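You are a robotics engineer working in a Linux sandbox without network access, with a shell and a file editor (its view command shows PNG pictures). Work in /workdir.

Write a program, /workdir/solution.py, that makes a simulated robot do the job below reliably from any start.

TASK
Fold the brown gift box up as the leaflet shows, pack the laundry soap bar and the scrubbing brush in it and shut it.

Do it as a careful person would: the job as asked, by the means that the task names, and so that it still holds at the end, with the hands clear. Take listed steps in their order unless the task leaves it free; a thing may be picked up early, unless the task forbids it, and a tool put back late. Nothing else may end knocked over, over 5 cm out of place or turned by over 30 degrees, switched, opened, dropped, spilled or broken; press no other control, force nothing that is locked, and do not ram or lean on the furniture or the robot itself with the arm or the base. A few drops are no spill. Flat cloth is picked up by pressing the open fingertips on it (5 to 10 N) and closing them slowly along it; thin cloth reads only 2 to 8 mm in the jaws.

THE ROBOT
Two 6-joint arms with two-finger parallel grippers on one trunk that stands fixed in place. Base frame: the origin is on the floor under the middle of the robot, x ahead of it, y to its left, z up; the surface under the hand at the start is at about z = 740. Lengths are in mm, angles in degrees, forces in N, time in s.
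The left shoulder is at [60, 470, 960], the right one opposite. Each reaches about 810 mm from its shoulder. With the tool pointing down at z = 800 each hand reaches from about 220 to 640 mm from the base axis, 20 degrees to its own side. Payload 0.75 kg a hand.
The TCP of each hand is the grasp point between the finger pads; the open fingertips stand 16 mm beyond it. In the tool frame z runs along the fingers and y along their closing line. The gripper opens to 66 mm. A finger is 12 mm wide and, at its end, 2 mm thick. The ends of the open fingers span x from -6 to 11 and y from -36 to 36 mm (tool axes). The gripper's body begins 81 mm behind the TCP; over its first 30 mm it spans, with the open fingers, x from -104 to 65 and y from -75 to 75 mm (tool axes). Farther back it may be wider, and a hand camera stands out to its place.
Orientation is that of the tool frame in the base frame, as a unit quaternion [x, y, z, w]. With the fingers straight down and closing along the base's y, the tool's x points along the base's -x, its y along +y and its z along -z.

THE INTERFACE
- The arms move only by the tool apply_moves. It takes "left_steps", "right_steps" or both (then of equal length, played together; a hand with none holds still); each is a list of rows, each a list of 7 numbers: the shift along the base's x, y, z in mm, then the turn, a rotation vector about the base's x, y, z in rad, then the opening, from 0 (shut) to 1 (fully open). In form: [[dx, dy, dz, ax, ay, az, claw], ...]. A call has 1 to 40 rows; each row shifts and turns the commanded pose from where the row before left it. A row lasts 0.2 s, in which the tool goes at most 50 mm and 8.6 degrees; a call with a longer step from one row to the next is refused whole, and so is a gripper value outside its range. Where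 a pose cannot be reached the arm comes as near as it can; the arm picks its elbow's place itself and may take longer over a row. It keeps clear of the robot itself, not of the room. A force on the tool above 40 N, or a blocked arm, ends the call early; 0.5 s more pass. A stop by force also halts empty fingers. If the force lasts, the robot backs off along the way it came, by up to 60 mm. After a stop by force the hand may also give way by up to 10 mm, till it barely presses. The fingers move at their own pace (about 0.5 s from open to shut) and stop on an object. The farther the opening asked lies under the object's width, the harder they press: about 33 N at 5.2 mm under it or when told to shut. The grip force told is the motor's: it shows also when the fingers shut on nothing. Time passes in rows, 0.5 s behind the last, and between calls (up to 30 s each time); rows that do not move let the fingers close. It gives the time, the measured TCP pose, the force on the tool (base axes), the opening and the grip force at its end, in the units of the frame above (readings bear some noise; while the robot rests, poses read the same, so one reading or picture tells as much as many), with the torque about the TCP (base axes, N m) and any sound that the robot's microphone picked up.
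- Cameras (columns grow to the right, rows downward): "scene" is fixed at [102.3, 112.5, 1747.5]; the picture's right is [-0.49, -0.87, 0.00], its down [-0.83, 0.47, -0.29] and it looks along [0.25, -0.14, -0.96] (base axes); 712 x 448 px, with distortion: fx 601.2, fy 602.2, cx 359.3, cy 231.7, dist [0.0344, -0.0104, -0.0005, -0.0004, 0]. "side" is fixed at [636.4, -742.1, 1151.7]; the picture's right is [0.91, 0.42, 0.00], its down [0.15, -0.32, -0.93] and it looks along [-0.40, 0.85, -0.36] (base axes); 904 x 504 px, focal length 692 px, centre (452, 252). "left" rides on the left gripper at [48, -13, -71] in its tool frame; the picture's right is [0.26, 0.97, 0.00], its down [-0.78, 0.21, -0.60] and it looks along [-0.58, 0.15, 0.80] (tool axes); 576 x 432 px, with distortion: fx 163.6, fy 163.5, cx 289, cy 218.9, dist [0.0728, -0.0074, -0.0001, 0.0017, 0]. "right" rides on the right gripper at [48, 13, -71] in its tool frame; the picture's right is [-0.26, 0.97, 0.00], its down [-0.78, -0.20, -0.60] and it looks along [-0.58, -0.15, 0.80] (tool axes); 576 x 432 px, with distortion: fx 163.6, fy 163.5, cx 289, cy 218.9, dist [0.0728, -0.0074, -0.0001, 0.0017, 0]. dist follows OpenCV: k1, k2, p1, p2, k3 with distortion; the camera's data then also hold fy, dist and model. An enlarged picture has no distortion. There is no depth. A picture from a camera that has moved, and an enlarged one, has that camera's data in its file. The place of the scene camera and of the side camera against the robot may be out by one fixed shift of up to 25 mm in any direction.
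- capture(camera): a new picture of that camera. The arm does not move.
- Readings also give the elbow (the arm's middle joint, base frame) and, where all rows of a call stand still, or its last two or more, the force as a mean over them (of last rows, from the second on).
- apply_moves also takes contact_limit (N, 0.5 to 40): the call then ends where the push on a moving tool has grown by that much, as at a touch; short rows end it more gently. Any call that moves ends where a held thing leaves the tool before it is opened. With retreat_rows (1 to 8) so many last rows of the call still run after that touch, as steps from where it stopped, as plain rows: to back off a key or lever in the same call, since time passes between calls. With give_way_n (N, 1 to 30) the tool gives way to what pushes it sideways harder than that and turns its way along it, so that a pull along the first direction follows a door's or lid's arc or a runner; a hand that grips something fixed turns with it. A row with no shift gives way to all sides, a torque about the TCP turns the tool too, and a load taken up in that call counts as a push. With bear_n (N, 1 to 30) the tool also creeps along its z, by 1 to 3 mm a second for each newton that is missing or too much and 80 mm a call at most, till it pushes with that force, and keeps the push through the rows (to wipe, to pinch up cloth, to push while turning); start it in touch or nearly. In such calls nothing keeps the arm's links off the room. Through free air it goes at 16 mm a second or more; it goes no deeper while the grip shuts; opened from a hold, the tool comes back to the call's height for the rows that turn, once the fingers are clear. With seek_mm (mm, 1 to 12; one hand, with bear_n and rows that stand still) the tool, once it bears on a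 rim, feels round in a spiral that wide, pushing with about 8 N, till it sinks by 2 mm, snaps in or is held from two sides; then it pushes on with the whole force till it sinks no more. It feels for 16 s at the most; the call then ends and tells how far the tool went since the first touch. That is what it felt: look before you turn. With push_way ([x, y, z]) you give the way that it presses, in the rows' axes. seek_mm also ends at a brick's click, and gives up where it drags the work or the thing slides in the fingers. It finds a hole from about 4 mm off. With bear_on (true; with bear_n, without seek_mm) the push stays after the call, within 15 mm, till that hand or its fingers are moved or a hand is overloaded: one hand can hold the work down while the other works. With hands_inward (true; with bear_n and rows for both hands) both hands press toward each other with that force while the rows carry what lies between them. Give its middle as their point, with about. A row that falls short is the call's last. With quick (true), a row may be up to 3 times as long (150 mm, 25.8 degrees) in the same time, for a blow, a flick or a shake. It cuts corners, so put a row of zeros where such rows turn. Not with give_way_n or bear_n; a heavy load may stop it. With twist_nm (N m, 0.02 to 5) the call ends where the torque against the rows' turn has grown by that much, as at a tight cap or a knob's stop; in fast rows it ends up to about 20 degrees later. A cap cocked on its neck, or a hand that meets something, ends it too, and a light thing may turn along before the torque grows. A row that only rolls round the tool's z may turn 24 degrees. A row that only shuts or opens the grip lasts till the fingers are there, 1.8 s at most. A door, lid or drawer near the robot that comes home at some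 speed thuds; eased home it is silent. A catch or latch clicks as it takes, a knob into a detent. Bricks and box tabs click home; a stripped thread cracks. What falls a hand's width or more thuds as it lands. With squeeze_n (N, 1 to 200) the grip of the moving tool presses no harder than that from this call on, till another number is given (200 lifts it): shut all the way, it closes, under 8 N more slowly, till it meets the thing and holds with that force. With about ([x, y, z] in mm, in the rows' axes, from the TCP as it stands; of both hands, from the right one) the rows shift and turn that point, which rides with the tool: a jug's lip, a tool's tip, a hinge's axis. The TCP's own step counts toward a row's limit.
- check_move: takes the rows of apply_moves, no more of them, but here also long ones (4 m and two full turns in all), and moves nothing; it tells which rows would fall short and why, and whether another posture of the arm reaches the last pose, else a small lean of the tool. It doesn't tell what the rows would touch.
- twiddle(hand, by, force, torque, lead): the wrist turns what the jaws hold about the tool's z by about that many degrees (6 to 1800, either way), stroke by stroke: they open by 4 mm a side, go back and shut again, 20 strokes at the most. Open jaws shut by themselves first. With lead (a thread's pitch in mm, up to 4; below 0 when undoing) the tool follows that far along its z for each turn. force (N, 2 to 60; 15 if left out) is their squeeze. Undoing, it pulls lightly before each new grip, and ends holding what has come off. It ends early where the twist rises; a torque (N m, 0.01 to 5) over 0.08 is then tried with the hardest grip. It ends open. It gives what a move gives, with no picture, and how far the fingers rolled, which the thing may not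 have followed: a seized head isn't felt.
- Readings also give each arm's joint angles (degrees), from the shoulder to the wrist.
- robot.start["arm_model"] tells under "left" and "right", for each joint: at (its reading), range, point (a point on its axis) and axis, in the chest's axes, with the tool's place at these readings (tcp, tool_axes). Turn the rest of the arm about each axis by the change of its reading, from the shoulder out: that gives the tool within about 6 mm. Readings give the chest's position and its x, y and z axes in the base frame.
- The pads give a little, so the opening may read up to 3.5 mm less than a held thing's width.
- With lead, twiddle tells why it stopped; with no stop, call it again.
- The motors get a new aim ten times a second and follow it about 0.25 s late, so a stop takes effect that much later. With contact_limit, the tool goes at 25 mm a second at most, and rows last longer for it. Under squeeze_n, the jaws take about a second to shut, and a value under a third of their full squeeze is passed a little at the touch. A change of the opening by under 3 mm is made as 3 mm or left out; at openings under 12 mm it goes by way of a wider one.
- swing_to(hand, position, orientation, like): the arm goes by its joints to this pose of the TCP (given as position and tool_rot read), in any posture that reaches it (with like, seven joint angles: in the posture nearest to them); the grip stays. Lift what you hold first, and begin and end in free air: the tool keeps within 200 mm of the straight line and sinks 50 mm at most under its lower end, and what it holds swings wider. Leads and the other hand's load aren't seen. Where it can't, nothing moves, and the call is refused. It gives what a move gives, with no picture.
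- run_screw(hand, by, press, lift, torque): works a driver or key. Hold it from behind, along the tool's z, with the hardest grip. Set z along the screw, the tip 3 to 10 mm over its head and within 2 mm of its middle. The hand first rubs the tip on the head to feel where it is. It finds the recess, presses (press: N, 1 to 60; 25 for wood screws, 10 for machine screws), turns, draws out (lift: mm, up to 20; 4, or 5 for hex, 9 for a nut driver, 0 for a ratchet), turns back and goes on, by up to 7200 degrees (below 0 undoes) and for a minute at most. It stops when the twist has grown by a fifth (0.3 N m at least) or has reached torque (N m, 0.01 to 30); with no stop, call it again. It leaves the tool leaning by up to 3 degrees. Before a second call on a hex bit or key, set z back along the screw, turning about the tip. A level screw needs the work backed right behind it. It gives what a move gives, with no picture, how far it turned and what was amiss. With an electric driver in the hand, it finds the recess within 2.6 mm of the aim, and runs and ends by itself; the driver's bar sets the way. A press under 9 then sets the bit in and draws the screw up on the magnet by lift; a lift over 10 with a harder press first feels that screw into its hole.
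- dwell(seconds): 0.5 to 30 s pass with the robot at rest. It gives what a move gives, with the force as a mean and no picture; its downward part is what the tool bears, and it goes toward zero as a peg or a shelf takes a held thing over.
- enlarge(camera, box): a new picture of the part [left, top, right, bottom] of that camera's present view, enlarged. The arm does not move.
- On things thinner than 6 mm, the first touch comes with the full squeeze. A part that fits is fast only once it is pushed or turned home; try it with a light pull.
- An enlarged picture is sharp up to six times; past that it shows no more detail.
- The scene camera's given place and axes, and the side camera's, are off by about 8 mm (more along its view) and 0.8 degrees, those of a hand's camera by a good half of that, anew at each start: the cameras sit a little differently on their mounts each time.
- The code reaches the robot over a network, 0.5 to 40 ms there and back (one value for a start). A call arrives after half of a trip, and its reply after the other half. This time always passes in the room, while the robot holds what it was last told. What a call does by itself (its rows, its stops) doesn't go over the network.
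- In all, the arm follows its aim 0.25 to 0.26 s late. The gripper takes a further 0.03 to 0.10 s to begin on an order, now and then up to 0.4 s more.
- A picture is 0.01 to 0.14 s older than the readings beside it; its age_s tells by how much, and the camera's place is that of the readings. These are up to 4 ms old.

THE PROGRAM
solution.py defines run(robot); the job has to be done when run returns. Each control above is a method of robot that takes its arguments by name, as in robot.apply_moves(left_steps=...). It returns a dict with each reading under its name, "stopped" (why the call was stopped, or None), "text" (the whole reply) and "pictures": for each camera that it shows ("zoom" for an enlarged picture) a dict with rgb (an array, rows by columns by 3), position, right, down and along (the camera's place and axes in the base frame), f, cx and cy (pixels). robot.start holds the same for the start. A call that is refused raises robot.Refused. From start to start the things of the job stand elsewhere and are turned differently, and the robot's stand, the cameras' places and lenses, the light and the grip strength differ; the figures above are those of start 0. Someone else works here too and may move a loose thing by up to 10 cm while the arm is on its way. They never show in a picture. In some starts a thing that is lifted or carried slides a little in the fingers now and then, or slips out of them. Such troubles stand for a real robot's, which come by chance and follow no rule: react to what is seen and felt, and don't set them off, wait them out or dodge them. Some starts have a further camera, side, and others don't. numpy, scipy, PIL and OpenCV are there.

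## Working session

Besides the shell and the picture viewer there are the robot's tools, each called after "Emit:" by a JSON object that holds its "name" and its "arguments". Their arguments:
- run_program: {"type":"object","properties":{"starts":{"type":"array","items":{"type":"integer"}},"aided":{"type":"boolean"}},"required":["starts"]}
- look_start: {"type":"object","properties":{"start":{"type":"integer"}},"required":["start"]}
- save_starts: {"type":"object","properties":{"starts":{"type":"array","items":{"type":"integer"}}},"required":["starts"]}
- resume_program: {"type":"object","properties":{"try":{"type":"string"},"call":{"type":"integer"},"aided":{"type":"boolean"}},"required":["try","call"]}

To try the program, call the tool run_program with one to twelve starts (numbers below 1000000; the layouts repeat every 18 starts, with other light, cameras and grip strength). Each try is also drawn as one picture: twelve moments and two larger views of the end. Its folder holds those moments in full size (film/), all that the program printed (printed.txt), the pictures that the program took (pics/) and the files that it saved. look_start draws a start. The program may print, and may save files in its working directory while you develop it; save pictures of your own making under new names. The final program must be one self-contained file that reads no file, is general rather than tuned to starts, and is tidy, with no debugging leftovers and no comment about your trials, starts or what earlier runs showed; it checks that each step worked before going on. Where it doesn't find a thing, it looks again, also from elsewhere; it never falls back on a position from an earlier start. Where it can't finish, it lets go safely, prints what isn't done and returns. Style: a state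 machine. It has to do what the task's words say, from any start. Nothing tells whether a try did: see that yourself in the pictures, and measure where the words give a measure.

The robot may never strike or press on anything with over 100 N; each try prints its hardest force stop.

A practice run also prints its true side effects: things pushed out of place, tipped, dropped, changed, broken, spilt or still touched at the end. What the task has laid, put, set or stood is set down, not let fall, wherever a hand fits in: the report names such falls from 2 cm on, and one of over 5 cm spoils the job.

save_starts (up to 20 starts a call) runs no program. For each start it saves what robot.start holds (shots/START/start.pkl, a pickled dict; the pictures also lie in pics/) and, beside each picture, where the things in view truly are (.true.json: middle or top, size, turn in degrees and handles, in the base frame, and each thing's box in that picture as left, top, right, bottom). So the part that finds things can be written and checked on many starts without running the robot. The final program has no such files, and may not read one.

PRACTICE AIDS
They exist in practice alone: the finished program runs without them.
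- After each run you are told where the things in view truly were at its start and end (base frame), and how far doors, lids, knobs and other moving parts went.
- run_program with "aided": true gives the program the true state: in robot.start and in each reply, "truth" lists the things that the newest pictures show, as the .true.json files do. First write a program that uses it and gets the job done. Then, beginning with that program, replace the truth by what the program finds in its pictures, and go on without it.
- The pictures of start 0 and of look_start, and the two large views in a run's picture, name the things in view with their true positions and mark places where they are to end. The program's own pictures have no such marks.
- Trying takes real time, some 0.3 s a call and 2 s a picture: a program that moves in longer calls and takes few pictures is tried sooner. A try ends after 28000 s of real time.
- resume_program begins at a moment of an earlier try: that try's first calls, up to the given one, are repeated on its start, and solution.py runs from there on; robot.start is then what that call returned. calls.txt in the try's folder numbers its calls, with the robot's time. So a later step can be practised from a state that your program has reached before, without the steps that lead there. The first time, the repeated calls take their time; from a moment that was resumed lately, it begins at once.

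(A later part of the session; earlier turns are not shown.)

Emit:
{"name": "run_program", "arguments": {"starts": [63,66,68,69,70,71,72,74,81,85,86,91], "aided": true}}

```text
start 63: the program ran to its end; ended at 1124 s after 859 calls; force stops 0; side effects: none; picture: runs/077_start63/film.png
truly, at the start (base frame, mm): brown gift box middle [405.0, 123.0, 741.0], turned 78.0 degrees; laundry soap bar middle [567.0, -108.0, 754.0], turned -90.0 degrees; brown gift box inside top [403.0, 124.0, 743.0], turned 78.0 degrees; scrubbing brush middle [696.0, -182.0, 755.0], turned 119.0 degrees; brown gift box back wall middle [302.0, 146.0, 741.0], turned to -0.0 degrees (shut 90.0, open 0.0); brown gift box lid middle [204.0, 167.0, 741.0], turned to -0.0 degrees (shut 90.0, open 0.0); brown gift box left back ear middle [279.0, 28.0, 741.0], turned to 0.0 degrees (shut 90.0, open 0.0); brown gift box left lid wing middle [178.0, 62.0, 741.0], turned to 0.0 degrees (shut 90.0, open 0.0); brown gift box left side middle [379.0, 6.0, 741.0], turned to 0.0 degrees (shut 90.0, open 0.0); brown gift box lid flap middle [111.0, 188.0, 741.0], turned to 0.0 degrees (shut 90.0, open 0.0); brown gift box right lid wing middle [224.0, 274.0, 741.0], turned to 0.0 degrees (shut 90.0, open 0.0); brown gift box right back ear middle [330.0, 262.0, 741.0], turned to 0.0 degrees (shut 90.0, open 0.0); brown gift box right side middle [431.0, 241.0, 741.0], turned to -0.0 degrees (shut 90.0, open 0.0); brown gift box front wall middle [508.0, 101.0, 741.0], turned to -0.0 degrees (shut 90.0, open 0.0); brown gift box left front ear middle [479.0, -16.0, 741.0], turned to -0.0 degrees (shut 90.0, open 0.0); brown gift box wall top middle [539.0, 94.0, 741.0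], turned to -0.0 degrees (shut 90.0, open 0.0)
truly, at the end (base frame, mm): brown gift box middle [404.0, 21.0, 741.0], turned -24.0 degrees; laundry soap bar middle [447.0, 10.0, 757.0], turned -113.0 degrees; brown gift box inside top [405.0, 22.0, 743.0], turned -24.0 degrees; scrubbing brush middle [379.0, 37.0, 758.0], turned -116.0 degrees; brown gift box wall top middle [374.0, -46.0, 798.0], turned to 93.5 degrees (shut 90.0, open 0.0); brown gift box left lid wing middle [327.0, 60.0, 773.0], turned to 91.1 degrees (shut 90.0, open 0.0); brown gift box left back ear middle [377.0, 113.0, 770.0], turned to 89.5 degrees (shut 90.0, open 0.0); brown gift box left side middle [320.0, 58.0, 770.0], turned to 89.7 degrees (shut 90.0, open 0.0); brown gift box left front ear middle [317.0, -21.0, 770.0], turned to 89.6 degrees (shut 90.0, open 0.0); brown gift box front wall middle [373.0, -49.0, 770.0], turned to 89.5 degrees (shut 90.0, open 0.0); brown gift box inner wall middle [376.0, -43.0, 770.0], turned to 85.8 degrees (shut 90.0, open 0.0); brown gift box lid flap middle [378.0, -39.0, 768.0], turned to 85.1 degrees (shut 90.0, open 0.0); brown gift box lid middle [407.0, 27.0, 795.0], turned to 94.7 degrees (shut 90.0, open 0.0); brown gift box right front ear middle [431.0, -71.0, 770.0], turned to 89.6 degrees (shut 90.0, open 0.0); brown gift box back wall middle [436.0, 92.0, 770.0], turned to 88.0 degrees (shut 90.0, open 0.0); brown gift box right back ear middle [490.0, 63.0, 770.0], turned to 89.5 degrees (shut 90.0, open 0.0)
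truly, parts that move: brown gift box back wall turns from 90 (shut) to 0 (open) degrees: -0 at the start, -2.1 to 90.5 on the way, 88 at the end; brown gift box lid turns from 90 (shut) to 0 (open) degrees: -0 at the start, -0.8 to 94.7 on the way, 94.7 at the end; brown gift box left back ear turns from 90 (shut) to 0 (open) degrees: 0 at the start, -32.2 to 172 on the way, 89.5 at the end; brown gift box left lid wing turns from 90 (shut) to 0 (open) degrees: 0 at the start, 0 to 172 on the way, 91.1 at the end; brown gift box left side turns from 90 (shut) to 0 (open) degrees: 0 at the start, 0 to 150.1 on the way, 89.7 at the end; brown gift box lid flap turns from 90 (shut) to 0 (open) degrees: 0 at the start, 0 to 119.5 on the way, 85.1 at the end; brown gift box right lid wing turns from 90 (shut) to 0 (open) degrees: 0 at the start, 0 to 172 on the way, 94.8 at the end; brown gift box right back ear turns from 90 (shut) to 0 (open) degrees: 0 at the start, -78.1 to 172 on the way, 89.5 at the end

start 66: the program ran to its end; ended at 1068 s after 783 calls; force stops 0; side effects: none; picture: runs/077_start66/film.png
truly, at the start (base frame, mm): brown gift box middle [440.0, 101.0, 741.0], turned -1.0 degrees; laundry soap bar middle [421.0, -251.0, 754.0], turned -123.0 degrees; brown gift box inside top [440.0, 103.0, 743.0], turned -1.0 degrees; scrubbing brush middle [598.0, -252.0, 755.0], turned 65.0 degrees; brown gift box left back ear middle [323.0, 206.0, 741.0], turned to 0.0 degrees (shut 90.0, open 0.0); brown gift box back wall middle [443.0, 207.0, 741.0], turned to -0.0 degrees (shut 90.0, open 0.0); brown gift box left side middle [320.0, 104.0, 741.0], turned to 0.0 degrees (shut 90.0, open 0.0); brown gift box left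 lid wing middle [336.0, 312.0, 741.0], turned to 0.0 degrees (shut 90.0, open 0.0); brown gift box lid middle [445.0, 306.0, 741.0], turned to 0.0 degrees (shut 90.0, open 0.0); brown gift box left front ear middle [318.0, 1.0, 741.0], turned to -0.0 degrees (shut 90.0, open 0.0); brown gift box front wall middle [438.0, -4.0, 741.0], turned to -0.0 degrees (shut 90.0, open 0.0); brown gift box right back ear middle [562.0, 201.0, 741.0], turned to 0.0 degrees (shut 90.0, open 0.0); brown gift box right side middle [560.0, 99.0, 741.0], turned to -0.0 degrees (shut 90.0, open 0.0); brown gift box wall top middle [437.0, -36.0, 741.0], turned to -0.0 degrees (shut 90.0, open 0.0); brown gift box right lid wing middle [553.0, 308.0, 741.0], turned to 0.0 degrees (shut 90.0, open 0.0); brown gift box inner wall middle [437.0, -67.0, 741.0], turned to -0.0 degrees (shut 90.0, open 0.0)
truly, at the end (base frame, mm): brown gift box middle [390.0, 1.0, 741.0], turned -38.0 degrees; laundry soap bar middle [423.0, -15.0, 757.0], turned -129.0 degrees; brown gift box inside top [391.0, 2.0, 743.0], turned -38.0 degrees; scrubbing brush middle [371.0, 26.0, 758.0], turned 53.0 degrees; brown gift box wall top middle [345.0, -57.0, 798.0], turned to 94.1 degrees (shut 90.0, open 0.0); brown gift box left lid wing middle [326.0, 57.0, 773.0], turned to 94.3 degrees (shut 90.0, open 0.0); brown gift box left side middle [319.0, 57.0, 770.0], turned to 91.2 degrees (shut 90.0, open 0.0); brown gift box left back ear middle [388.0, 96.0, 769.0], turned to 89.5 degrees (shut 90.0, open 0.0); brown gift box front wall middle [343.0, -60.0, 770.0], turned to 89.5 degrees (shut 90.0, open 0.0); brown gift box inner wall middle [347.0, -54.0, 770.0], turned to 85.1 degrees (shut 90.0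, open 0.0); brown gift box right front ear middle [393.0, -96.0, 770.0], turned to 89.6 degrees (shut 90.0, open 0.0); brown gift box lid flap middle [350.0, -51.0, 768.0], turned to 85.1 degrees (shut 90.0, open 0.0); brown gift box left front ear middle [297.0, -19.0, 769.0], turned to 89.6 degrees (shut 90.0, open 0.0); brown gift box lid middle [395.0, 6.0, 795.0], turned to 94.7 degrees (shut 90.0, open 0.0); brown gift box back wall middle [439.0, 61.0, 770.0], turned to 87.9 degrees (shut 90.0, open 0.0); brown gift box right lid wing middle [460.0, -49.0, 773.0], turned to 94.6 degrees (shut 90.0, open 0.0)
truly, parts that move: brown gift box left back ear turns from 90 (shut) to 0 (open) degrees: 0 at the start, -77.8 to 172 on the way, 89.5 at the end; brown gift box back wall turns from 90 (shut) to 0 (open) degrees: -0 at the start, -1.5 to 90.5 on the way, 87.9 at the end; brown gift box left side turns from 90 (shut) to 0 (open) degrees: 0 at the start, 0 to 161.1 on the way, 91.2 at the end; brown gift box left lid wing turns from 90 (shut) to 0 (open) degrees: 0 at the start, 0 to 172 on the way, 94.3 at the end; brown gift box lid turns from 90 (shut) to 0 (open) degrees: 0 at the start, -0.6 to 94.7 on the way, 94.7 at the end; brown gift box left front ear turns from 90 (shut) to 0 (open) degrees: -0 at the start, -77.9 to 172 on the way, 89.6 at the end; brown gift box front wall turns from 90 (shut) to 0 (open) degrees: -0 at the start, -0.1 to 90.6 on the way, 89.5 at the end; brown gift box right back ear turns from 90 (shut) to 0 (open) degrees: 0 at the start, -64.3 to 172 on the way, 94.5 at the end

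start 68: the program ran to its end; ended at 1150 s after 872 calls; force stops 0; side effects: none; picture: runs/077_start68/film.png
truly, at the start (base frame, mm): brown gift box middle [313.0, 175.0, 741.0], turned 18.0 degrees; laundry soap bar middle [611.0, -104.0, 754.0], turned 79.0 degrees; brown gift box inside top [313.0, 177.0, 743.0], turned 18.0 degrees; scrubbing brush middle [538.0, 77.0, 755.0], turned 39.0 degrees; brown gift box back wall middle [281.0, 275.0, 741.0], turned to -0.0 degrees (shut 90.0, open 0.0); brown gift box right side middle [428.0, 212.0, 741.0], turned to -0.0 degrees (shut 90.0, open 0.0); brown gift box right back ear middle [396.0, 310.0, 741.0], turned to 0.0 degrees (shut 90.0, open 0.0); brown gift box front wall middle [346.0, 75.0, 741.0], turned to -0.0 degrees (shut 90.0, open 0.0); brown gift box lid middle [250.0, 371.0, 741.0], turned to 0.0 degrees (shut 90.0, open 0.0); brown gift box right front ear middle [459.0, 115.0, 741.0], turned to -0.0 degrees (shut 90.0, open 0.0); brown gift box right lid wing middle [352.0, 407.0, 741.0], turned to 0.0 degrees (shut 90.0, open 0.0); brown gift box left side middle [199.0, 138.0, 741.0], turned to 0.0 degrees (shut 90.0, open 0.0); brown gift box left back ear middle [167.0, 236.0, 741.0], turned to 0.0 degrees (shut 90.0, open 0.0); brown gift box wall top middle [356.0, 45.0, 741.0], turned to -0.0 degrees (shut 90.0, open 0.0); brown gift box inner wall middle [365.0, 15.0, 741.0], turned to -0.0 degrees (shut 90.0, open 0.0); brown gift box left lid wing middle [145.0, 340.0, 741.0], turned to 0.0 degrees (shut 90.0, open 0.0)
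truly, at the end (base frame, mm): brown gift box middle [395.0, 65.0, 741.0], turned -1.0 degrees; laundry soap bar middle [432.0, 67.0, 757.0], turned 89.0 degrees; brown gift box inside top [395.0, 67.0, 743.0], turned -1.0 degrees; scrubbing brush middle [366.0, 65.0, 758.0], turned -92.0 degrees; brown gift box left back ear middle [334.0, 140.0, 770.0], turned to 89.6 degrees (shut 90.0, open 0.0); brown gift box wall top middle [393.0, -8.0, 798.0], turned to 93.7 degrees (shut 90.0, open 0.0); brown gift box left front ear middle [331.0, -7.0, 770.0], turned to 89.6 degrees (shut 90.0, open 0.0); brown gift box left lid wing middle [308.0, 71.0, 774.0], turned to 91.3 degrees (shut 90.0, open 0.0); brown gift box back wall middle [396.0, 143.0, 770.0], turned to 87.9 degrees (shut 90.0, open 0.0); brown gift box left side middle [303.0, 67.0, 770.0], turned to 89.8 degrees (shut 90.0, open 0.0); brown gift box front wall middle [393.0, -12.0, 770.0], turned to 89.5 degrees (shut 90.0, open 0.0); brown gift box inner wall middle [393.0, -5.0, 770.0], turned to 85.5 degrees (shut 90.0, open 0.0); brown gift box lid middle [395.0, 72.0, 796.0], turned to 94.3 degrees (shut 90.0, open 0.0); brown gift box lid flap middle [393.0, 0.0, 769.0], turned to 85.5 degrees (shut 90.0, open 0.0); brown gift box right front ear middle [455.0, -10.0, 770.0], turned to 89.6 degrees (shut 90.0, open 0.0); brown gift box right back ear middle [458.0, 137.0, 770.0], turned to 89.5 degrees (shut 90.0, open 0.0)
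truly, parts that move: brown gift box back wall turns from 90 (shut) to 0 (open) degrees: -0 at the start, -1.7 to 90.5 on the way, 87.9 at the end; brown gift box right side turns from 90 (shut) to 0 (open) degrees: -0 at the start, -0 to 150.2 on the way, 89.7 at the end; brown gift box right back ear turns from 90 (shut) to 0 (open) degrees: 0 at the start, -31.5 to 172 on the way, 89.5 at the end; brown gift box front wall turns from 90 (shut) to 0 (open) degrees: -0 at the start, -0.1 to 90.6 on the way, 89.5 at the end; brown gift box lid turns from 90 (shut) to 0 (open) degrees: 0 at the start, -1.5 to 94.3 on the way, 94.3 at the end; brown gift box right front ear turns from 90 (shut) to 0 (open) degrees: -0 at the start, -31.3 to 172 on the way, 89.6 at the end; brown gift box right lid wing turns from 90 (shut) to 0 (open) degrees: 0 at the start, 0 to 172 on the way, 94.4 at the end; brown gift box left side turns from 90 (shut) to 0 (open) degrees: 0 at the start, 0 to 160.8 on the way, 89.8 at the end

start 69: the program ran to its end; ended at 1036 s after 767 calls; force stops 0; side effects: none; picture: runs/077_start69/film.png
truly, at the start (base frame, mm): brown gift box middle [398.0, 59.0, 741.0], turned 38.0 degrees; laundry soap bar middle [357.0, -330.0, 754.0], turned 12.0 degrees; brown gift box inside top [397.0, 60.0, 743.0], turned 38.0 degrees; scrubbing brush middle [336.0, -225.0, 755.0], turned 8.0 degrees; brown gift box back wall middle [333.0, 141.0, 741.0], turned to -0.0 degrees (shut 90.0, open 0.0); brown gift box left side middle [303.0, -16.0, 741.0], turned to 0.0 degrees (shut 90.0, open 0.0); brown gift box left back ear middle [240.0, 65.0, 741.0], turned to 0.0 degrees (shut 90.0, open 0.0); brown gift box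 front wall middle [463.0, -24.0, 741.0], turned to -0.0 degrees (shut 90.0, open 0.0); brown gift box right side middle [493.0, 133.0, 741.0], turned to -0.0 degrees (shut 90.0, open 0.0); brown gift box left front ear middle [367.0, -96.0, 741.0], turned to -0.0 degrees (shut 90.0, open 0.0); brown gift box right back ear middle [429.0, 213.0, 741.0], turned to 0.0 degrees (shut 90.0, open 0.0); brown gift box lid middle [271.0, 220.0, 741.0], turned to -0.0 degrees (shut 90.0, open 0.0); brown gift box wall top middle [483.0, -49.0, 741.0], turned to -0.0 degrees (shut 90.0, open 0.0); brown gift box left lid wing middle [184.0, 156.0, 741.0], turned to 0.0 degrees (shut 90.0, open 0.0); brown gift box right front ear middle [556.0, 52.0, 741.0], turned to -0.0 degrees (shut 90.0, open 0.0); brown gift box inner wall middle [502.0, -74.0, 741.0], turned to -0.0 degrees (shut 90.0, open 0.0)
truly, at the end (base frame, mm): brown gift box middle [382.0, 12.0, 741.0], turned -19.0 degrees; laundry soap bar middle [420.0, 7.0, 757.0], turned -107.0 degrees; brown gift box inside top [383.0, 14.0, 743.0], turned -19.0 degrees; scrubbing brush middle [355.0, 25.0, 758.0], turned 70.0 degrees; brown gift box wall top middle [358.0, -57.0, 799.0], turned to 89.1 degrees (shut 90.0, open 0.0); brown gift box left back ear middle [349.0, 102.0, 769.0], turned to 89.5 degrees (shut 90.0, open 0.0); brown gift box left lid wing middle [302.0, 45.0, 773.0], turned to 91.9 degrees (shut 90.0, open 0.0); brown gift box left side middle [296.0, 43.0, 770.0], turned to 91.3 degrees (shut 90.0, open 0.0); brown gift box left front ear middle [300.0, -36.0, 769.0], turned to 89.6 degrees (shut 90.0, open 0.0); brown gift box front wall middle [357.0, -60.0, 770.0], turned to 89.5 degrees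 (shut 90.0, open 0.0); brown gift box inner wall middle [359.0, -53.0, 771.0], turned to 90.2 degrees (shut 90.0, open 0.0); brown gift box lid flap middle [360.0, -49.0, 768.0], turned to 85.1 degrees (shut 90.0, open 0.0); brown gift box lid middle [385.0, 19.0, 795.0], turned to 94.7 degrees (shut 90.0, open 0.0); brown gift box back wall middle [408.0, 86.0, 770.0], turned to 87.9 degrees (shut 90.0, open 0.0); brown gift box right front ear middle [416.0, -77.0, 770.0], turned to 89.6 degrees (shut 90.0, open 0.0); brown gift box right back ear middle [465.0, 61.0, 770.0], turned to 89.5 degrees (shut 90.0, open 0.0)
truly, parts that move: brown gift box back wall turns from 90 (shut) to 0 (open) degrees: -0 at the start, -1.4 to 90.5 on the way, 87.9 at the end; brown gift box left side turns from 90 (shut) to 0 (open) degrees: 0 at the start, 0 to 161.3 on the way, 91.3 at the end; brown gift box left back ear turns from 90 (shut) to 0 (open) degrees: 0 at the start, -77.8 to 172 on the way, 89.5 at the end; brown gift box front wall turns from 90 (shut) to 0 (open) degrees: -0 at the start, -0.1 to 90.6 on the way, 89.5 at the end; brown gift box right side turns from 90 (shut) to 0 (open) degrees: -0 at the start, -0 to 161 on the way, 90.2 at the end; brown gift box left front ear turns from 90 (shut) to 0 (open) degrees: -0 at the start, -77.9 to 172 on the way, 89.6 at the end; brown gift box right back ear turns from 90 (shut) to 0 (open) degrees: 0 at the start, -74.2 to 172 on the way, 89.5 at the end; brown gift box lid turns from 90 (shut) to 0 (open) degrees: -0 at the start, -0.3 to 94.7 on the way, 94.7 at the end

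start 70: the program ran to its end; ended at 971 s after 703 calls; force stops 0; side effects: none; picture: runs/077_start70/film.png
truly, at the start (base frame, mm): brown gift box middle [358.0, 32.0, 741.0], turned 1.0 degrees; laundry soap bar middle [393.0, -266.0, 754.0], turned 144.0 degrees; brown gift box inside top [358.0, 34.0, 743.0], turned 1.0 degrees; scrubbing brush middle [552.0, -363.0, 755.0], turned 79.0 degrees; brown gift box back wall middle [355.0, 137.0, 741.0], turned to -0.0 degrees (shut 90.0, open 0.0); brown gift box front wall middle [360.0, -73.0, 741.0], turned to -0.0 degrees (shut 90.0, open 0.0); brown gift box left side middle [237.0, 29.0, 741.0], turned to -0.0 degrees (shut 90.0, open 0.0); brown gift box right side middle [478.0, 35.0, 741.0], turned to -0.0 degrees (shut 90.0, open 0.0); brown gift box wall top middle [361.0, -105.0, 741.0], turned to -0.0 degrees (shut 90.0, open 0.0); brown gift box left back ear middle [235.0, 131.0, 741.0], turned to 0.0 degrees (shut 90.0, open 0.0); brown gift box right back ear middle [475.0, 138.0, 741.0], turned to 0.0 degrees (shut 90.0, open 0.0); brown gift box left front ear middle [240.0, -74.0, 741.0], turned to -0.0 degrees (shut 90.0, open 0.0); brown gift box right front ear middle [480.0, -68.0, 741.0], turned to -0.0 degrees (shut 90.0, open 0.0); brown gift box inner wall middle [362.0, -137.0, 741.0], turned to -0.0 degrees (shut 90.0, open 0.0); brown gift box lid middle [352.0, 237.0, 741.0], turned to 0.0 degrees (shut 90.0, open 0.0); brown gift box left lid wing middle [244.0, 238.0, 741.0], turned to 0.0 degrees (shut 90.0, open 0.0)
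truly, at the end (base frame, mm): brown gift box middle [388.0, -3.0, 741.0], turned -39.0 degrees; laundry soap bar middle [421.0, -14.0, 757.0], turned 49.0 degrees; brown gift box inside top [389.0, -2.0, 743.0], turned -39.0 degrees; scrubbing brush middle [374.0, 27.0, 758.0], turned 50.0 degrees; brown gift box wall top middle [342.0, -60.0, 798.0], turned to 91.5 degrees (shut 90.0, open 0.0); brown gift box left lid wing middle [325.0, 54.0, 773.0], turned to 95.1 degrees (shut 90.0, open 0.0); brown gift box left side middle [317.0, 54.0, 770.0], turned to 91.3 degrees (shut 90.0, open 0.0); brown gift box left back ear middle [386.0, 93.0, 769.0], turned to 89.5 degrees (shut 90.0, open 0.0); brown gift box front wall middle [340.0, -63.0, 770.0], turned to 89.5 degrees (shut 90.0, open 0.0); brown gift box inner wall middle [344.0, -57.0, 770.0], turned to 87.8 degrees (shut 90.0, open 0.0); brown gift box right front ear middle [390.0, -99.0, 769.0], turned to 89.6 degrees (shut 90.0, open 0.0); brown gift box lid flap middle [347.0, -54.0, 768.0], turned to 85.1 degrees (shut 90.0, open 0.0); brown gift box left front ear middle [294.0, -22.0, 769.0], turned to 89.6 degrees (shut 90.0, open 0.0); brown gift box lid middle [392.0, 2.0, 795.0], turned to 94.7 degrees (shut 90.0, open 0.0); brown gift box back wall middle [437.0, 57.0, 770.0], turned to 88.0 degrees (shut 90.0, open 0.0); brown gift box right lid wing middle [457.0, -53.0, 773.0], turned to 94.8 degrees (shut 90.0, open 0.0)
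truly, parts that move: brown gift box back wall turns from 90 (shut) to 0 (open) degrees: -0 at the start, -1.7 to 90.4 on the way, 88 at the end; brown gift box front wall turns from 90 (shut) to 0 (open) degrees: -0 at the start, -0.1 to 90.6 on the way, 89.5 at the end; brown gift box left side turns from 90 (shut) to 0 (open) degrees: -0 at the start, -0 to 161 on the way, 91.3 at the end; brown gift box right side turns from 90 (shut) to 0 (open) degrees: -0 at the start, -0 to 158.9 on the way, 91.2 at the end; brown gift box wall top turns from 90 (shut) to 0 (open) degrees: -0 at the start, -1.2 to 97.3 on the way, 91.5 at the end; brown gift box left back ear turns from 90 (shut) to 0 (open) degrees: 0 at the start, -77.4 to 172 on the way, 89.5 at the end; brown gift box right back ear turns from 90 (shut) to 0 (open) degrees: 0 at the start, -63.4 to 172 on the way, 94.4 at the end; brown gift box left front ear turns from 90 (shut) to 0 (open) degrees: -0 at the start, -76.8 to 172 on the way, 89.6 at the end

start 71: the program ran to its end; ended at 1176 s after 879 calls; force stops 0; side effects: none; picture: runs/077_start71/film.png
truly, at the start (base frame, mm): brown gift box middle [349.0, 199.0, 741.0], turned 74.0 degrees; laundry soap bar middle [448.0, -23.0, 754.0], turned -142.0 degrees; brown gift box inside top [348.0, 199.0, 743.0], turned 74.0 degrees; scrubbing brush middle [604.0, -97.0, 755.0], turned -167.0 degrees; brown gift box right side middle [383.0, 314.0, 741.0], turned to -0.0 degrees (shut 90.0, open 0.0); brown gift box right back ear middle [284.0, 342.0, 741.0], turned to 0.0 degrees (shut 90.0, open 0.0); brown gift box right front ear middle [481.0, 285.0, 741.0], turned to -0.0 degrees (shut 90.0, open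 0.0); brown gift box back wall middle [248.0, 228.0, 741.0], turned to -0.0 degrees (shut 90.0, open 0.0); brown gift box front wall middle [451.0, 169.0, 741.0], turned to -0.0 degrees (shut 90.0, open 0.0); brown gift box wall top middle [481.0, 161.0, 741.0], turned to -0.0 degrees (shut 90.0, open 0.0); brown gift box right lid wing middle [179.0, 361.0, 741.0], turned to 0.0 degrees (shut 90.0, open 0.0); leaflet middle [496.0, 563.0, 873.0], turned -43.0 degrees; brown gift box lid middle [152.0, 256.0, 741.0], turned to -0.0 degrees (shut 90.0, open 0.0); brown gift box inner wall middle [511.0, 152.0, 741.0], turned to -0.0 degrees (shut 90.0, open 0.0); brown gift box left side middle [316.0, 83.0, 741.0], turned to 0.0 degrees (shut 90.0, open 0.0); brown gift box left back ear middle [218.0, 112.0, 741.0], turned to 0.0 degrees (shut 90.0, open 0.0)
truly, at the end (base frame, mm): brown gift box middle [405.0, 59.0, 741.0], turned 171.0 degrees; laundry soap bar middle [366.0, 55.0, 757.0], turned 83.0 degrees; brown gift box inside top [405.0, 57.0, 743.0], turned 171.0 degrees; scrubbing brush middle [439.0, 47.0, 758.0], turned -99.0 degrees; brown gift box right back ear middle [333.0, -4.0, 769.0], turned to 89.9 degrees (shut 90.0, open 0.0); brown gift box right front ear middle [355.0, 141.0, 769.0], turned to 89.6 degrees (shut 90.0, open 0.0); brown gift box back wall middle [393.0, -18.0, 770.0], turned to 87.9 degrees (shut 90.0, open 0.0); brown gift box wall top middle [416.0, 132.0, 798.0], turned to 92.3 degrees (shut 90.0, open 0.0); brown gift box lid middle [404.0, 52.0, 796.0], turned to 94.0 degrees (shut 90.0, open 0.0); brown gift box right side middle [315.0, 73.0, 770.0], turned to 91.3 degrees (shut 90.0, open 0.0); brown gift box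 right lid wing middle [320.0, 68.0, 774.0], turned to 93.7 degrees (shut 90.0, open 0.0); brown gift box front wall middle [416.0, 135.0, 770.0], turned to 89.5 degrees (shut 90.0, open 0.0); brown gift box inner wall middle [415.0, 128.0, 770.0], turned to 87.0 degrees (shut 90.0, open 0.0); brown gift box lid flap middle [415.0, 124.0, 770.0], turned to 85.9 degrees (shut 90.0, open 0.0); brown gift box left back ear middle [455.0, -23.0, 770.0], turned to 89.5 degrees (shut 90.0, open 0.0); brown gift box left front ear middle [477.0, 122.0, 770.0], turned to 89.6 degrees (shut 90.0, open 0.0)
truly, parts that move: brown gift box right side turns from 90 (shut) to 0 (open) degrees: -0 at the start, -0 to 161.1 on the way, 91.3 at the end; brown gift box right back ear turns from 90 (shut) to 0 (open) degrees: 0 at the start, -77.9 to 172 on the way, 89.9 at the end; brown gift box right front ear turns from 90 (shut) to 0 (open) degrees: -0 at the start, -78 to 172 on the way, 89.6 at the end; brown gift box back wall turns from 90 (shut) to 0 (open) degrees: -0 at the start, -1.7 to 90.5 on the way, 87.9 at the end; brown gift box front wall turns from 90 (shut) to 0 (open) degrees: -0 at the start, -0.1 to 90.6 on the way, 89.5 at the end; brown gift box wall top turns from 90 (shut) to 0 (open) degrees: -0 at the start, -0 to 98.2 on the way, 92.3 at the end; brown gift box right lid wing turns from 90 (shut) to 0 (open) degrees: 0 at the start, 0 to 172 on the way, 93.7 at the end; brown gift box lid turns from 90 (shut) to 0 (open) degrees: -0 at the start, -0.8 to 94.7 on the way, 94 at the end

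start 72: the program ran to its end; ended at 1181 s after 897 calls; force stops 0; side effects: none; picture: runs/077_start72/film.png
truly, at the start (base frame, mm): brown gift box middle [335.0, 76.0, 741.0], turned -25.0 degrees; laundry soap bar middle [299.0, -271.0, 754.0], turned 88.0 degrees; brown gift box inside top [335.0, 78.0, 743.0], turned -25.0 degrees; scrubbing brush middle [428.0, -247.0, 755.0], turned -18.0 degrees; brown gift box back wall middle [380.0, 172.0, 741.0], turned to -0.0 degrees (shut 90.0, open 0.0); brown gift box front wall middle [290.0, -19.0, 741.0], turned to -0.0 degrees (shut 90.0, open 0.0); brown gift box right side middle [443.0, 25.0, 741.0], turned to -0.0 degrees (shut 90.0, open 0.0); brown gift box left side middle [226.0, 128.0, 741.0], turned to -0.0 degrees (shut 90.0, open 0.0); brown gift box wall top middle [276.0, -48.0, 741.0], turned to -0.0 degrees (shut 90.0, open 0.0); brown gift box right back ear middle [487.0, 118.0, 741.0], turned to 0.0 degrees (shut 90.0, open 0.0); brown gift box right front ear middle [399.0, -68.0, 741.0], turned to -0.0 degrees (shut 90.0, open 0.0); brown gift box left back ear middle [270.0, 220.0, 741.0], turned to 0.0 degrees (shut 90.0, open 0.0); brown gift box left front ear middle [182.0, 35.0, 741.0], turned to -0.0 degrees (shut 90.0, open 0.0); brown gift box inner wall middle [263.0, -76.0, 741.0], turned to -0.0 degrees (shut 90.0, open 0.0); brown gift box lid middle [422.0, 262.0, 741.0], turned to 0.0 degrees (shut 90.0, open 0.0); brown gift box right lid wing middle [522.0, 219.0, 741.0], turned to 0.0 degrees (shut 90.0, open 0.0)
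truly, at the end (base frame, mm): brown gift box middle [322.0, -31.0, 741.0], turned -27.0 degrees; laundry soap bar middle [354.0, -36.0, 757.0], turned -118.0 degrees; brown gift box inside top [322.0, -29.0, 743.0], turned -27.0 degrees; scrubbing brush middle [294.0, -7.0, 758.0], turned 63.0 degrees; brown gift box wall top middle [288.0, -96.0, 798.0], turned to 91.3 degrees (shut 90.0, open 0.0); brown gift box left back ear middle [300.0, 62.0, 769.0], turned to 89.5 degrees (shut 90.0, open 0.0); brown gift box left lid wing middle [247.0, 12.0, 773.0], turned to 92.5 degrees (shut 90.0, open 0.0); brown gift box left side middle [241.0, 10.0, 770.0], turned to 91.3 degrees (shut 90.0, open 0.0); brown gift box front wall middle [287.0, -99.0, 770.0], turned to 89.5 degrees (shut 90.0, open 0.0); brown gift box inner wall middle [290.0, -93.0, 770.0], turned to 88.0 degrees (shut 90.0, open 0.0); brown gift box lid flap middle [292.0, -89.0, 768.0], turned to 85.1 degrees (shut 90.0, open 0.0); brown gift box left front ear middle [233.0, -68.0, 769.0], turned to 89.6 degrees (shut 90.0, open 0.0); brown gift box lid middle [325.0, -25.0, 795.0], turned to 94.7 degrees (shut 90.0, open 0.0); brown gift box back wall middle [357.0, 38.0, 770.0], turned to 87.9 degrees (shut 90.0, open 0.0); brown gift box right front ear middle [344.0, -125.0, 770.0], turned to 89.6 degrees (shut 90.0, open 0.0); brown gift box right back ear middle [410.0, 6.0, 770.0], turned to 89.5 degrees (shut 90.0, open 0.0)
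truly, parts that move: brown gift box back wall turns from 90 (shut) to 0 (open) degrees: -0 at the start, -1.5 to 90.5 on the way, 87.9 at the end; brown gift box front wall turns from 90 (shut) to 0 (open) degrees: -0 at the start, -0.1 to 90.5 on the way, 89.5 at the end; brown gift box right side turns from 90 (shut) to 0 (open) degrees: -0 at the start, -0 to 159.3 on the way, 89.7 at the end; brown gift box left side turns from 90 (shut) to 0 (open) degrees: -0 at the start, -0 to 161.3 on the way, 91.3 at the end; brown gift box wall top turns from 90 (shut) to 0 (open) degrees: -0 at the start, -0.2 to 98.3 on the way, 91.3 at the end; brown gift box right back ear turns from 90 (shut) to 0 (open) degrees: 0 at the start, -71.4 to 172 on the way, 89.5 at the end; brown gift box right front ear turns from 90 (shut) to 0 (open) degrees: -0 at the start, -66.4 to 172 on the way, 89.6 at the end; brown gift box left back ear turns from 90 (shut) to 0 (open) degrees: 0 at the start, -78.7 to 172 on the way, 89.5 at the end

start 74: the program ran to its end; ended at 1058 s after 782 calls; force stops 0; side effects: none; picture: runs/077_start74/film.png
truly, at the start (base frame, mm): brown gift box middle [441.0, 229.0, 741.0], turned 59.0 degrees; laundry soap bar middle [592.0, -75.0, 754.0], turned 164.0 degrees; brown gift box inside top [439.0, 230.0, 743.0], turned 59.0 degrees; scrubbing brush middle [432.0, -23.0, 755.0], turned -107.0 degrees; brown gift box right back ear middle [414.0, 385.0, 741.0], turned to 0.0 degrees (shut 90.0, open 0.0); brown gift box back wall middle [350.0, 283.0, 741.0], turned to -0.0 degrees (shut 90.0, open 0.0); brown gift box right side middle [503.0, 332.0, 741.0], turned to -0.0 degrees (shut 90.0, open 0.0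); leaflet middle [576.0, 490.0, 873.0], turned -43.0 degrees; brown gift box left front ear middle [467.0, 74.0, 741.0], turned to -0.0 degrees (shut 90.0, open 0.0); brown gift box lid middle [265.0, 335.0, 741.0], turned to 0.0 degrees (shut 90.0, open 0.0); brown gift box right lid wing middle [318.0, 430.0, 741.0], turned to 0.0 degrees (shut 90.0, open 0.0); brown gift box right front ear middle [590.0, 280.0, 741.0], turned to -0.0 degrees (shut 90.0, open 0.0); brown gift box front wall middle [531.0, 175.0, 741.0], turned to -0.0 degrees (shut 90.0, open 0.0); brown gift box left side middle [379.0, 126.0, 741.0], turned to 0.0 degrees (shut 90.0, open 0.0); brown gift box left back ear middle [291.0, 179.0, 741.0], turned to 0.0 degrees (shut 90.0, open 0.0); brown gift box wall top middle [558.0, 159.0, 741.0], turned to -0.0 degrees (shut 90.0, open 0.0)
truly, at the end (base frame, mm): brown gift box middle [413.0, 39.0, 741.0], turned -20.0 degrees; laundry soap bar middle [747.0, -156.0, 754.0], turned 176.0 degrees; brown gift box inside top [414.0, 40.0, 743.0], turned -20.0 degrees; scrubbing brush middle [385.0, 62.0, 758.0], turned -109.0 degrees; brown gift box left lid wing middle [397.0, 242.0, 820.0], turned to 91.5 degrees (shut 90.0, open 0.0); brown gift box wall top middle [388.0, -30.0, 798.0], turned to 94.0 degrees (shut 90.0, open 0.0); brown gift box left front ear middle [330.0, -9.0, 770.0], turned to 89.6 degrees (shut 90.0, open 0.0); brown gift box front wall middle [386.0, -33.0, 770.0], turned to 89.5 degrees (shut 90.0, open 0.0); brown gift box inner wall middle [389.0, -27.0, 770.0], turned to 85.3 degrees (shut 90.0, open 0.0); brown gift box left back ear middle [381.0, 129.0, 770.0], turned to 89.7 degrees (shut 90.0, open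 0.0); brown gift box right front ear middle [446.0, -52.0, 770.0], turned to 89.6 degrees (shut 90.0, open 0.0); brown gift box left side middle [328.0, 70.0, 770.0], turned to 90.5 degrees (shut 90.0, open 0.0); brown gift box lid flap middle [504.0, 282.0, 856.0], turned to 51.0 degrees (shut 90.0, open 0.0); brown gift box lid middle [480.0, 218.0, 799.0], turned to 2.0 degrees (shut 90.0, open 0.0); brown gift box back wall middle [449.0, 135.0, 754.0], turned to 25.7 degrees (shut 90.0, open 0.0); brown gift box right side middle [499.0, 7.0, 770.0], turned to 90.2 degrees (shut 90.0, open 0.0)
truly, parts that move: brown gift box right back ear turns from 90 (shut) to 0 (open) degrees: 0 at the start, -78.7 to 172 on the way, 88.9 at the end; brown gift box back wall turns from 90 (shut) to 0 (open) degrees: -0 at the start, -1.1 to 83.8 on the way, 25.7 at the end; brown gift box right side turns from 90 (shut) to 0 (open) degrees: -0 at the start, -0 to 161.3 on the way, 90.2 at the end; brown gift box left front ear turns from 90 (shut) to 0 (open) degrees: -0 at the start, -77.1 to 172 on the way, 89.6 at the end; brown gift box lid turns from 90 (shut) to 0 (open) degrees: 0 at the start, -0.2 to 17.3 on the way, 2 at the end; brown gift box right lid wing turns from 90 (shut) to 0 (open) degrees: 0 at the start, 0 to 172 on the way, 95.7 at the end; brown gift box right front ear turns from 90 (shut) to 0 (open) degrees: -0 at the start, -78.7 to 172 on the way, 89.6 at the end; brown gift box front wall turns from 90 (shut) to 0 (open) degrees: -0 at the start, -0.1 to 90.6 on the way, 89.5 at the end

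start 81: the program ran to its end; ended at 1157 s after 901 calls; force stops 0; side effects: none; picture: runs/077_start81/film.png
truly, at the start (base frame, mm): brown gift box middle [405.0, 123.0, 741.0], turned 78.0 degrees; laundry soap bar middle [567.0, -108.0, 754.0], turned -90.0 degrees; brown gift box inside top [403.0, 124.0, 743.0], turned 78.0 degrees; scrubbing brush middle [696.0, -182.0, 755.0], turned 119.0 degrees; brown gift box back wall middle [302.0, 146.0, 741.0], turned to -0.0 degrees (shut 90.0, open 0.0); brown gift box left back ear middle [279.0, 28.0, 741.0], turned to 0.0 degrees (shut 90.0, open 0.0); brown gift box lid middle [204.0, 167.0, 741.0], turned to -0.0 degrees (shut 90.0, open 0.0); brown gift box left side middle [379.0, 6.0, 741.0], turned to 0.0 degrees (shut 90.0, open 0.0); brown gift box right back ear middle [330.0, 262.0, 741.0], turned to 0.0 degrees (shut 90.0, open 0.0); brown gift box right side middle [431.0, 241.0, 741.0], turned to -0.0 degrees (shut 90.0, open 0.0); brown gift box left lid wing middle [178.0, 62.0, 741.0], turned to 0.0 degrees (shut 90.0, open 0.0); brown gift box right lid wing middle [224.0, 274.0, 741.0], turned to 0.0 degrees (shut 90.0, open 0.0); brown gift box front wall middle [508.0, 101.0, 741.0], turned to -0.0 degrees (shut 90.0, open 0.0); brown gift box left front ear middle [479.0, -16.0, 741.0], turned to -0.0 degrees (shut 90.0, open 0.0); brown gift box wall top middle [539.0, 94.0, 741.0], turned to -0.0 degrees (shut 90.0, open 0.0); brown gift box lid flap middle [111.0, 188.0, 741.0], turned to 0.0 degrees (shut 90.0, open 0.0)
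truly, at the end (base frame, mm): brown gift box middle [388.0, 32.0, 741.0], turned -22.0 degrees; laundry soap bar middle [431.0, 21.0, 757.0], turned -109.0 degrees; brown gift box inside top [389.0, 34.0, 743.0], turned -22.0 degrees; scrubbing brush middle [368.0, 55.0, 758.0], turned -115.0 degrees; brown gift box wall top middle [360.0, -35.0, 799.0], turned to 89.5 degrees (shut 90.0, open 0.0); brown gift box left back ear middle [359.0, 124.0, 770.0], turned to 89.5 degrees (shut 90.0, open 0.0); brown gift box left lid wing middle [310.0, 70.0, 774.0], turned to 91.4 degrees (shut 90.0, open 0.0); brown gift box left side middle [304.0, 67.0, 770.0], turned to 89.9 degrees (shut 90.0, open 0.0); brown gift box front wall middle [359.0, -39.0, 770.0], turned to 89.5 degrees (shut 90.0, open 0.0); brown gift box left front ear middle [303.0, -12.0, 770.0], turned to 89.6 degrees (shut 90.0, open 0.0); brown gift box inner wall middle [362.0, -32.0, 770.0], turned to 89.8 degrees (shut 90.0, open 0.0); brown gift box lid flap middle [364.0, -28.0, 768.0], turned to 85.3 degrees (shut 90.0, open 0.0); brown gift box lid middle [391.0, 39.0, 795.0], turned to 94.5 degrees (shut 90.0, open 0.0); brown gift box back wall middle [418.0, 104.0, 770.0], turned to 87.9 degrees (shut 90.0, open 0.0); brown gift box right front ear middle [418.0, -59.0, 770.0], turned to 89.6 degrees (shut 90.0, open 0.0); brown gift box right back ear middle [474.0, 77.0, 770.0], turned to 89.5 degrees (shut 90.0, open 0.0)
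truly, parts that move: brown gift box back wall turns from 90 (shut) to 0 (open) degrees: -0 at the start, -3.1 to 90.5 on the way, 87.9 at the end; brown gift box left back ear turns from 90 (shut) to 0 (open) degrees: 0 at the start, -78.5 to 172 on the way, 89.5 at the end; brown gift box lid turns from 90 (shut) to 0 (open) degrees: -0 at the start, -1.2 to 94.5 on the way, 94.5 at the end; brown gift box left side turns from 90 (shut) to 0 (open) degrees: 0 at the start, 0 to 161.3 on the way, 89.9 at the end; brown gift box right back ear turns from 90 (shut) to 0 (open) degrees: 0 at the start, -77.9 to 172 on the way, 89.5 at the end; brown gift box right side turns from 90 (shut) to 0 (open) degrees: -0 at the start, -0 to 161.2 on the way, 90.4 at the end; brown gift box left lid wing turns from 90 (shut) to 0 (open) degrees: 0 at the start, 0 to 172 on the way, 91.4 at the end; brown gift box right lid wing turns from 90 (shut) to 0 (open) degrees: 0 at the start, 0 to 172 on the way, 93.3 at the end

start 85: the program ran to its end; ended at 1100 s after 829 calls; force stops 0; side effects: none; picture: runs/077_start85/film.png
truly, at the start (base frame, mm): brown gift box middle [284.0, 198.0, 741.0], turned -167.0 degrees; laundry soap bar middle [520.0, -171.0, 754.0], turned -135.0 degrees; brown gift box inside top [284.0, 196.0, 743.0], turned -167.0 degrees; scrubbing brush middle [571.0, 114.0, 755.0], turned 113.0 degrees; brown gift box left front ear middle [377.0, 325.0, 741.0], turned to -0.0 degrees (shut 90.0, open 0.0); leaflet middle [595.0, 404.0, 873.0], turned -49.0 degrees; brown gift box left side middle [401.0, 225.0, 741.0], turned to -0.0 degrees (shut 90.0, open 0.0); brown gift box front wall middle [260.0, 300.0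, 741.0], turned to -0.0 degrees (shut 90.0, open 0.0); brown gift box wall top middle [253.0, 331.0, 741.0], turned to -0.0 degrees (shut 90.0, open 0.0); brown gift box inner wall middle [246.0, 362.0, 741.0], turned to -0.0 degrees (shut 90.0, open 0.0); brown gift box left back ear middle [424.0, 125.0, 741.0], turned to 0.0 degrees (shut 90.0, open 0.0); brown gift box right front ear middle [144.0, 271.0, 741.0], turned to -0.0 degrees (shut 90.0, open 0.0); brown gift box back wall middle [307.0, 95.0, 741.0], turned to -0.0 degrees (shut 90.0, open 0.0); brown gift box right side middle [166.0, 171.0, 741.0], turned to -0.0 degrees (shut 90.0, open 0.0); brown gift box left lid wing middle [437.0, 19.0, 741.0], turned to 0.0 degrees (shut 90.0, open 0.0); brown gift box right back ear middle [190.0, 71.0, 741.0], turned to 0.0 degrees (shut 90.0, open 0.0)
truly, at the end (base frame, mm): brown gift box middle [372.0, 32.0, 741.0], turned -11.0 degrees; laundry soap bar middle [410.0, 26.0, 757.0], turned -104.0 degrees; brown gift box inside top [372.0, 33.0, 743.0], turned -11.0 degrees; scrubbing brush middle [346.0, 38.0, 758.0], turned 80.0 degrees; brown gift box left back ear middle [326.0, 116.0, 769.0], turned to 89.5 degrees (shut 90.0, open 0.0); brown gift box wall top middle [357.0, -40.0, 798.0], turned to 92.8 degrees (shut 90.0, open 0.0); brown gift box left lid wing middle [288.0, 53.0, 773.0], turned to 90.9 degrees (shut 90.0, open 0.0); brown gift box left front ear middle [297.0, -28.0, 769.0], turned to 89.6 degrees (shut 90.0, open 0.0); brown gift box left side middle [283.0, 50.0, 770.0], turned to 91.3 degrees (shut 90.0, open 0.0); brown gift box front wall middle [357.0, -44.0, 770.0], turned to 89.5 degrees (shut 90.0, open 0.0);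 brown gift box back wall middle [387.0, 108.0, 770.0], turned to 87.9 degrees (shut 90.0, open 0.0); brown gift box inner wall middle [358.0, -37.0, 770.0], turned to 86.4 degrees (shut 90.0, open 0.0); brown gift box lid middle [373.0, 38.0, 795.0], turned to 94.7 degrees (shut 90.0, open 0.0); brown gift box lid flap middle [359.0, -32.0, 768.0], turned to 85.1 degrees (shut 90.0, open 0.0); brown gift box right front ear middle [418.0, -53.0, 770.0], turned to 89.6 degrees (shut 90.0, open 0.0); brown gift box right back ear middle [447.0, 91.0, 770.0], turned to 89.5 degrees (shut 90.0, open 0.0)
truly, parts that move: brown gift box left front ear turns from 90 (shut) to 0 (open) degrees: -0 at the start, -31.8 to 172 on the way, 89.6 at the end; brown gift box left side turns from 90 (shut) to 0 (open) degrees: -0 at the start, -0 to 150.1 on the way, 91.3 at the end; brown gift box front wall turns from 90 (shut) to 0 (open) degrees: -0 at the start, -0.1 to 90.5 on the way, 89.5 at the end; brown gift box wall top turns from 90 (shut) to 0 (open) degrees: -0 at the start, -0 to 98.1 on the way, 92.8 at the end; brown gift box inner wall turns from 90 (shut) to 0 (open) degrees: -0 at the start, -0 to 108.9 on the way, 86.4 at the end; brown gift box left back ear turns from 90 (shut) to 0 (open) degrees: 0 at the start, -32.1 to 172 on the way, 89.5 at the end; brown gift box right front ear turns from 90 (shut) to 0 (open) degrees: -0 at the start, -77.5 to 171.4 on the way, 89.6 at the end; brown gift box back wall turns from 90 (shut) to 0 (open) degrees: -0 at the start, -1.3 to 90.5 on the way, 87.9 at the end

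start 86: the program ran to its end; ended at 862 s after 646 calls; force stops 0; side effects: none; picture: runs/077_start86/film.png
truly, at the start (base frame, mm): brown gift box middle [313.0, 175.0, 741.0], turned 18.0 degrees; laundry soap bar middle [611.0, -104.0, 754.0], turned 79.0 degrees; brown gift box inside top [313.0, 177.0, 743.0], turned 18.0 degrees; scrubbing brush middle [538.0, 77.0, 755.0], turned 39.0 degrees; brown gift box right back ear middle [396.0, 310.0, 741.0], turned to 0.0 degrees (shut 90.0, open 0.0); brown gift box right side middle [428.0, 212.0, 741.0], turned to -0.0 degrees (shut 90.0, open 0.0); brown gift box back wall middle [281.0, 275.0, 741.0], turned to -0.0 degrees (shut 90.0, open 0.0); brown gift box right lid wing middle [352.0, 407.0, 741.0], turned to 0.0 degrees (shut 90.0, open 0.0); brown gift box right front ear middle [459.0, 115.0, 741.0], turned to -0.0 degrees (shut 90.0, open 0.0); brown gift box lid middle [250.0, 371.0, 741.0], turned to 0.0 degrees (shut 90.0, open 0.0); brown gift box front wall middle [346.0, 75.0, 741.0], turned to -0.0 degrees (shut 90.0, open 0.0); leaflet middle [460.0, 537.0, 873.0], turned -45.0 degrees; brown gift box left back ear middle [167.0, 236.0, 741.0], turned to 0.0 degrees (shut 90.0, open 0.0); brown gift box wall top middle [356.0, 45.0, 741.0], turned to -0.0 degrees (shut 90.0, open 0.0); brown gift box left side middle [199.0, 138.0, 741.0], turned to 0.0 degrees (shut 90.0, open 0.0); brown gift box inner wall middle [365.0, 15.0, 741.0], turned to -0.0 degrees (shut 90.0, open 0.0)
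truly, at the end (base frame, mm): brown gift box middle [389.0, -35.0, 742.0], turned 5.0 degrees; laundry soap bar middle [640.0, -285.0, 754.0], turned 14.0 degrees; brown gift box inside top [388.0, -33.0, 743.0], turned 5.0 degrees; scrubbing brush middle [599.0, 157.0, 755.0], turned 36.0 degrees; brown gift box right front ear middle [458.0, -102.0, 771.0], turned to 89.6 degrees (shut 90.0, open 0.0); brown gift box front wall middle [396.0, -111.0, 770.0], turned to 89.7 degrees (shut 90.0, open 0.0); brown gift box inner wall middle [395.0, -104.0, 772.0], turned to 103.2 degrees (shut 90.0, open 0.0); brown gift box wall top middle [396.0, -108.0, 799.0], turned to 75.8 degrees (shut 90.0, open 0.0); brown gift box right side middle [480.0, -26.0, 770.0], turned to 88.7 degrees (shut 90.0, open 0.0); brown gift box left front ear middle [333.0, -114.0, 771.0], turned to 89.6 degrees (shut 90.0, open 0.0); brown gift box right back ear middle [444.0, 43.0, 771.0], turned to 91.9 degrees (shut 90.0, open 0.0); brown gift box left side middle [297.0, -43.0, 770.0], turned to 88.8 degrees (shut 90.0, open 0.0); brown gift box back wall middle [379.0, 70.0, 742.0], turned to -0.0 degrees (shut 90.0, open 0.0); brown gift box left back ear middle [319.0, 32.0, 771.0], turned to 89.7 degrees (shut 90.0, open 0.0); brown gift box right lid wing middle [477.0, 183.0, 742.0], turned to 0.4 degrees (shut 90.0, open 0.0); brown gift box lid middle [369.0, 170.0, 741.0], turned to 0.0 degrees (shut 90.0, open 0.0)
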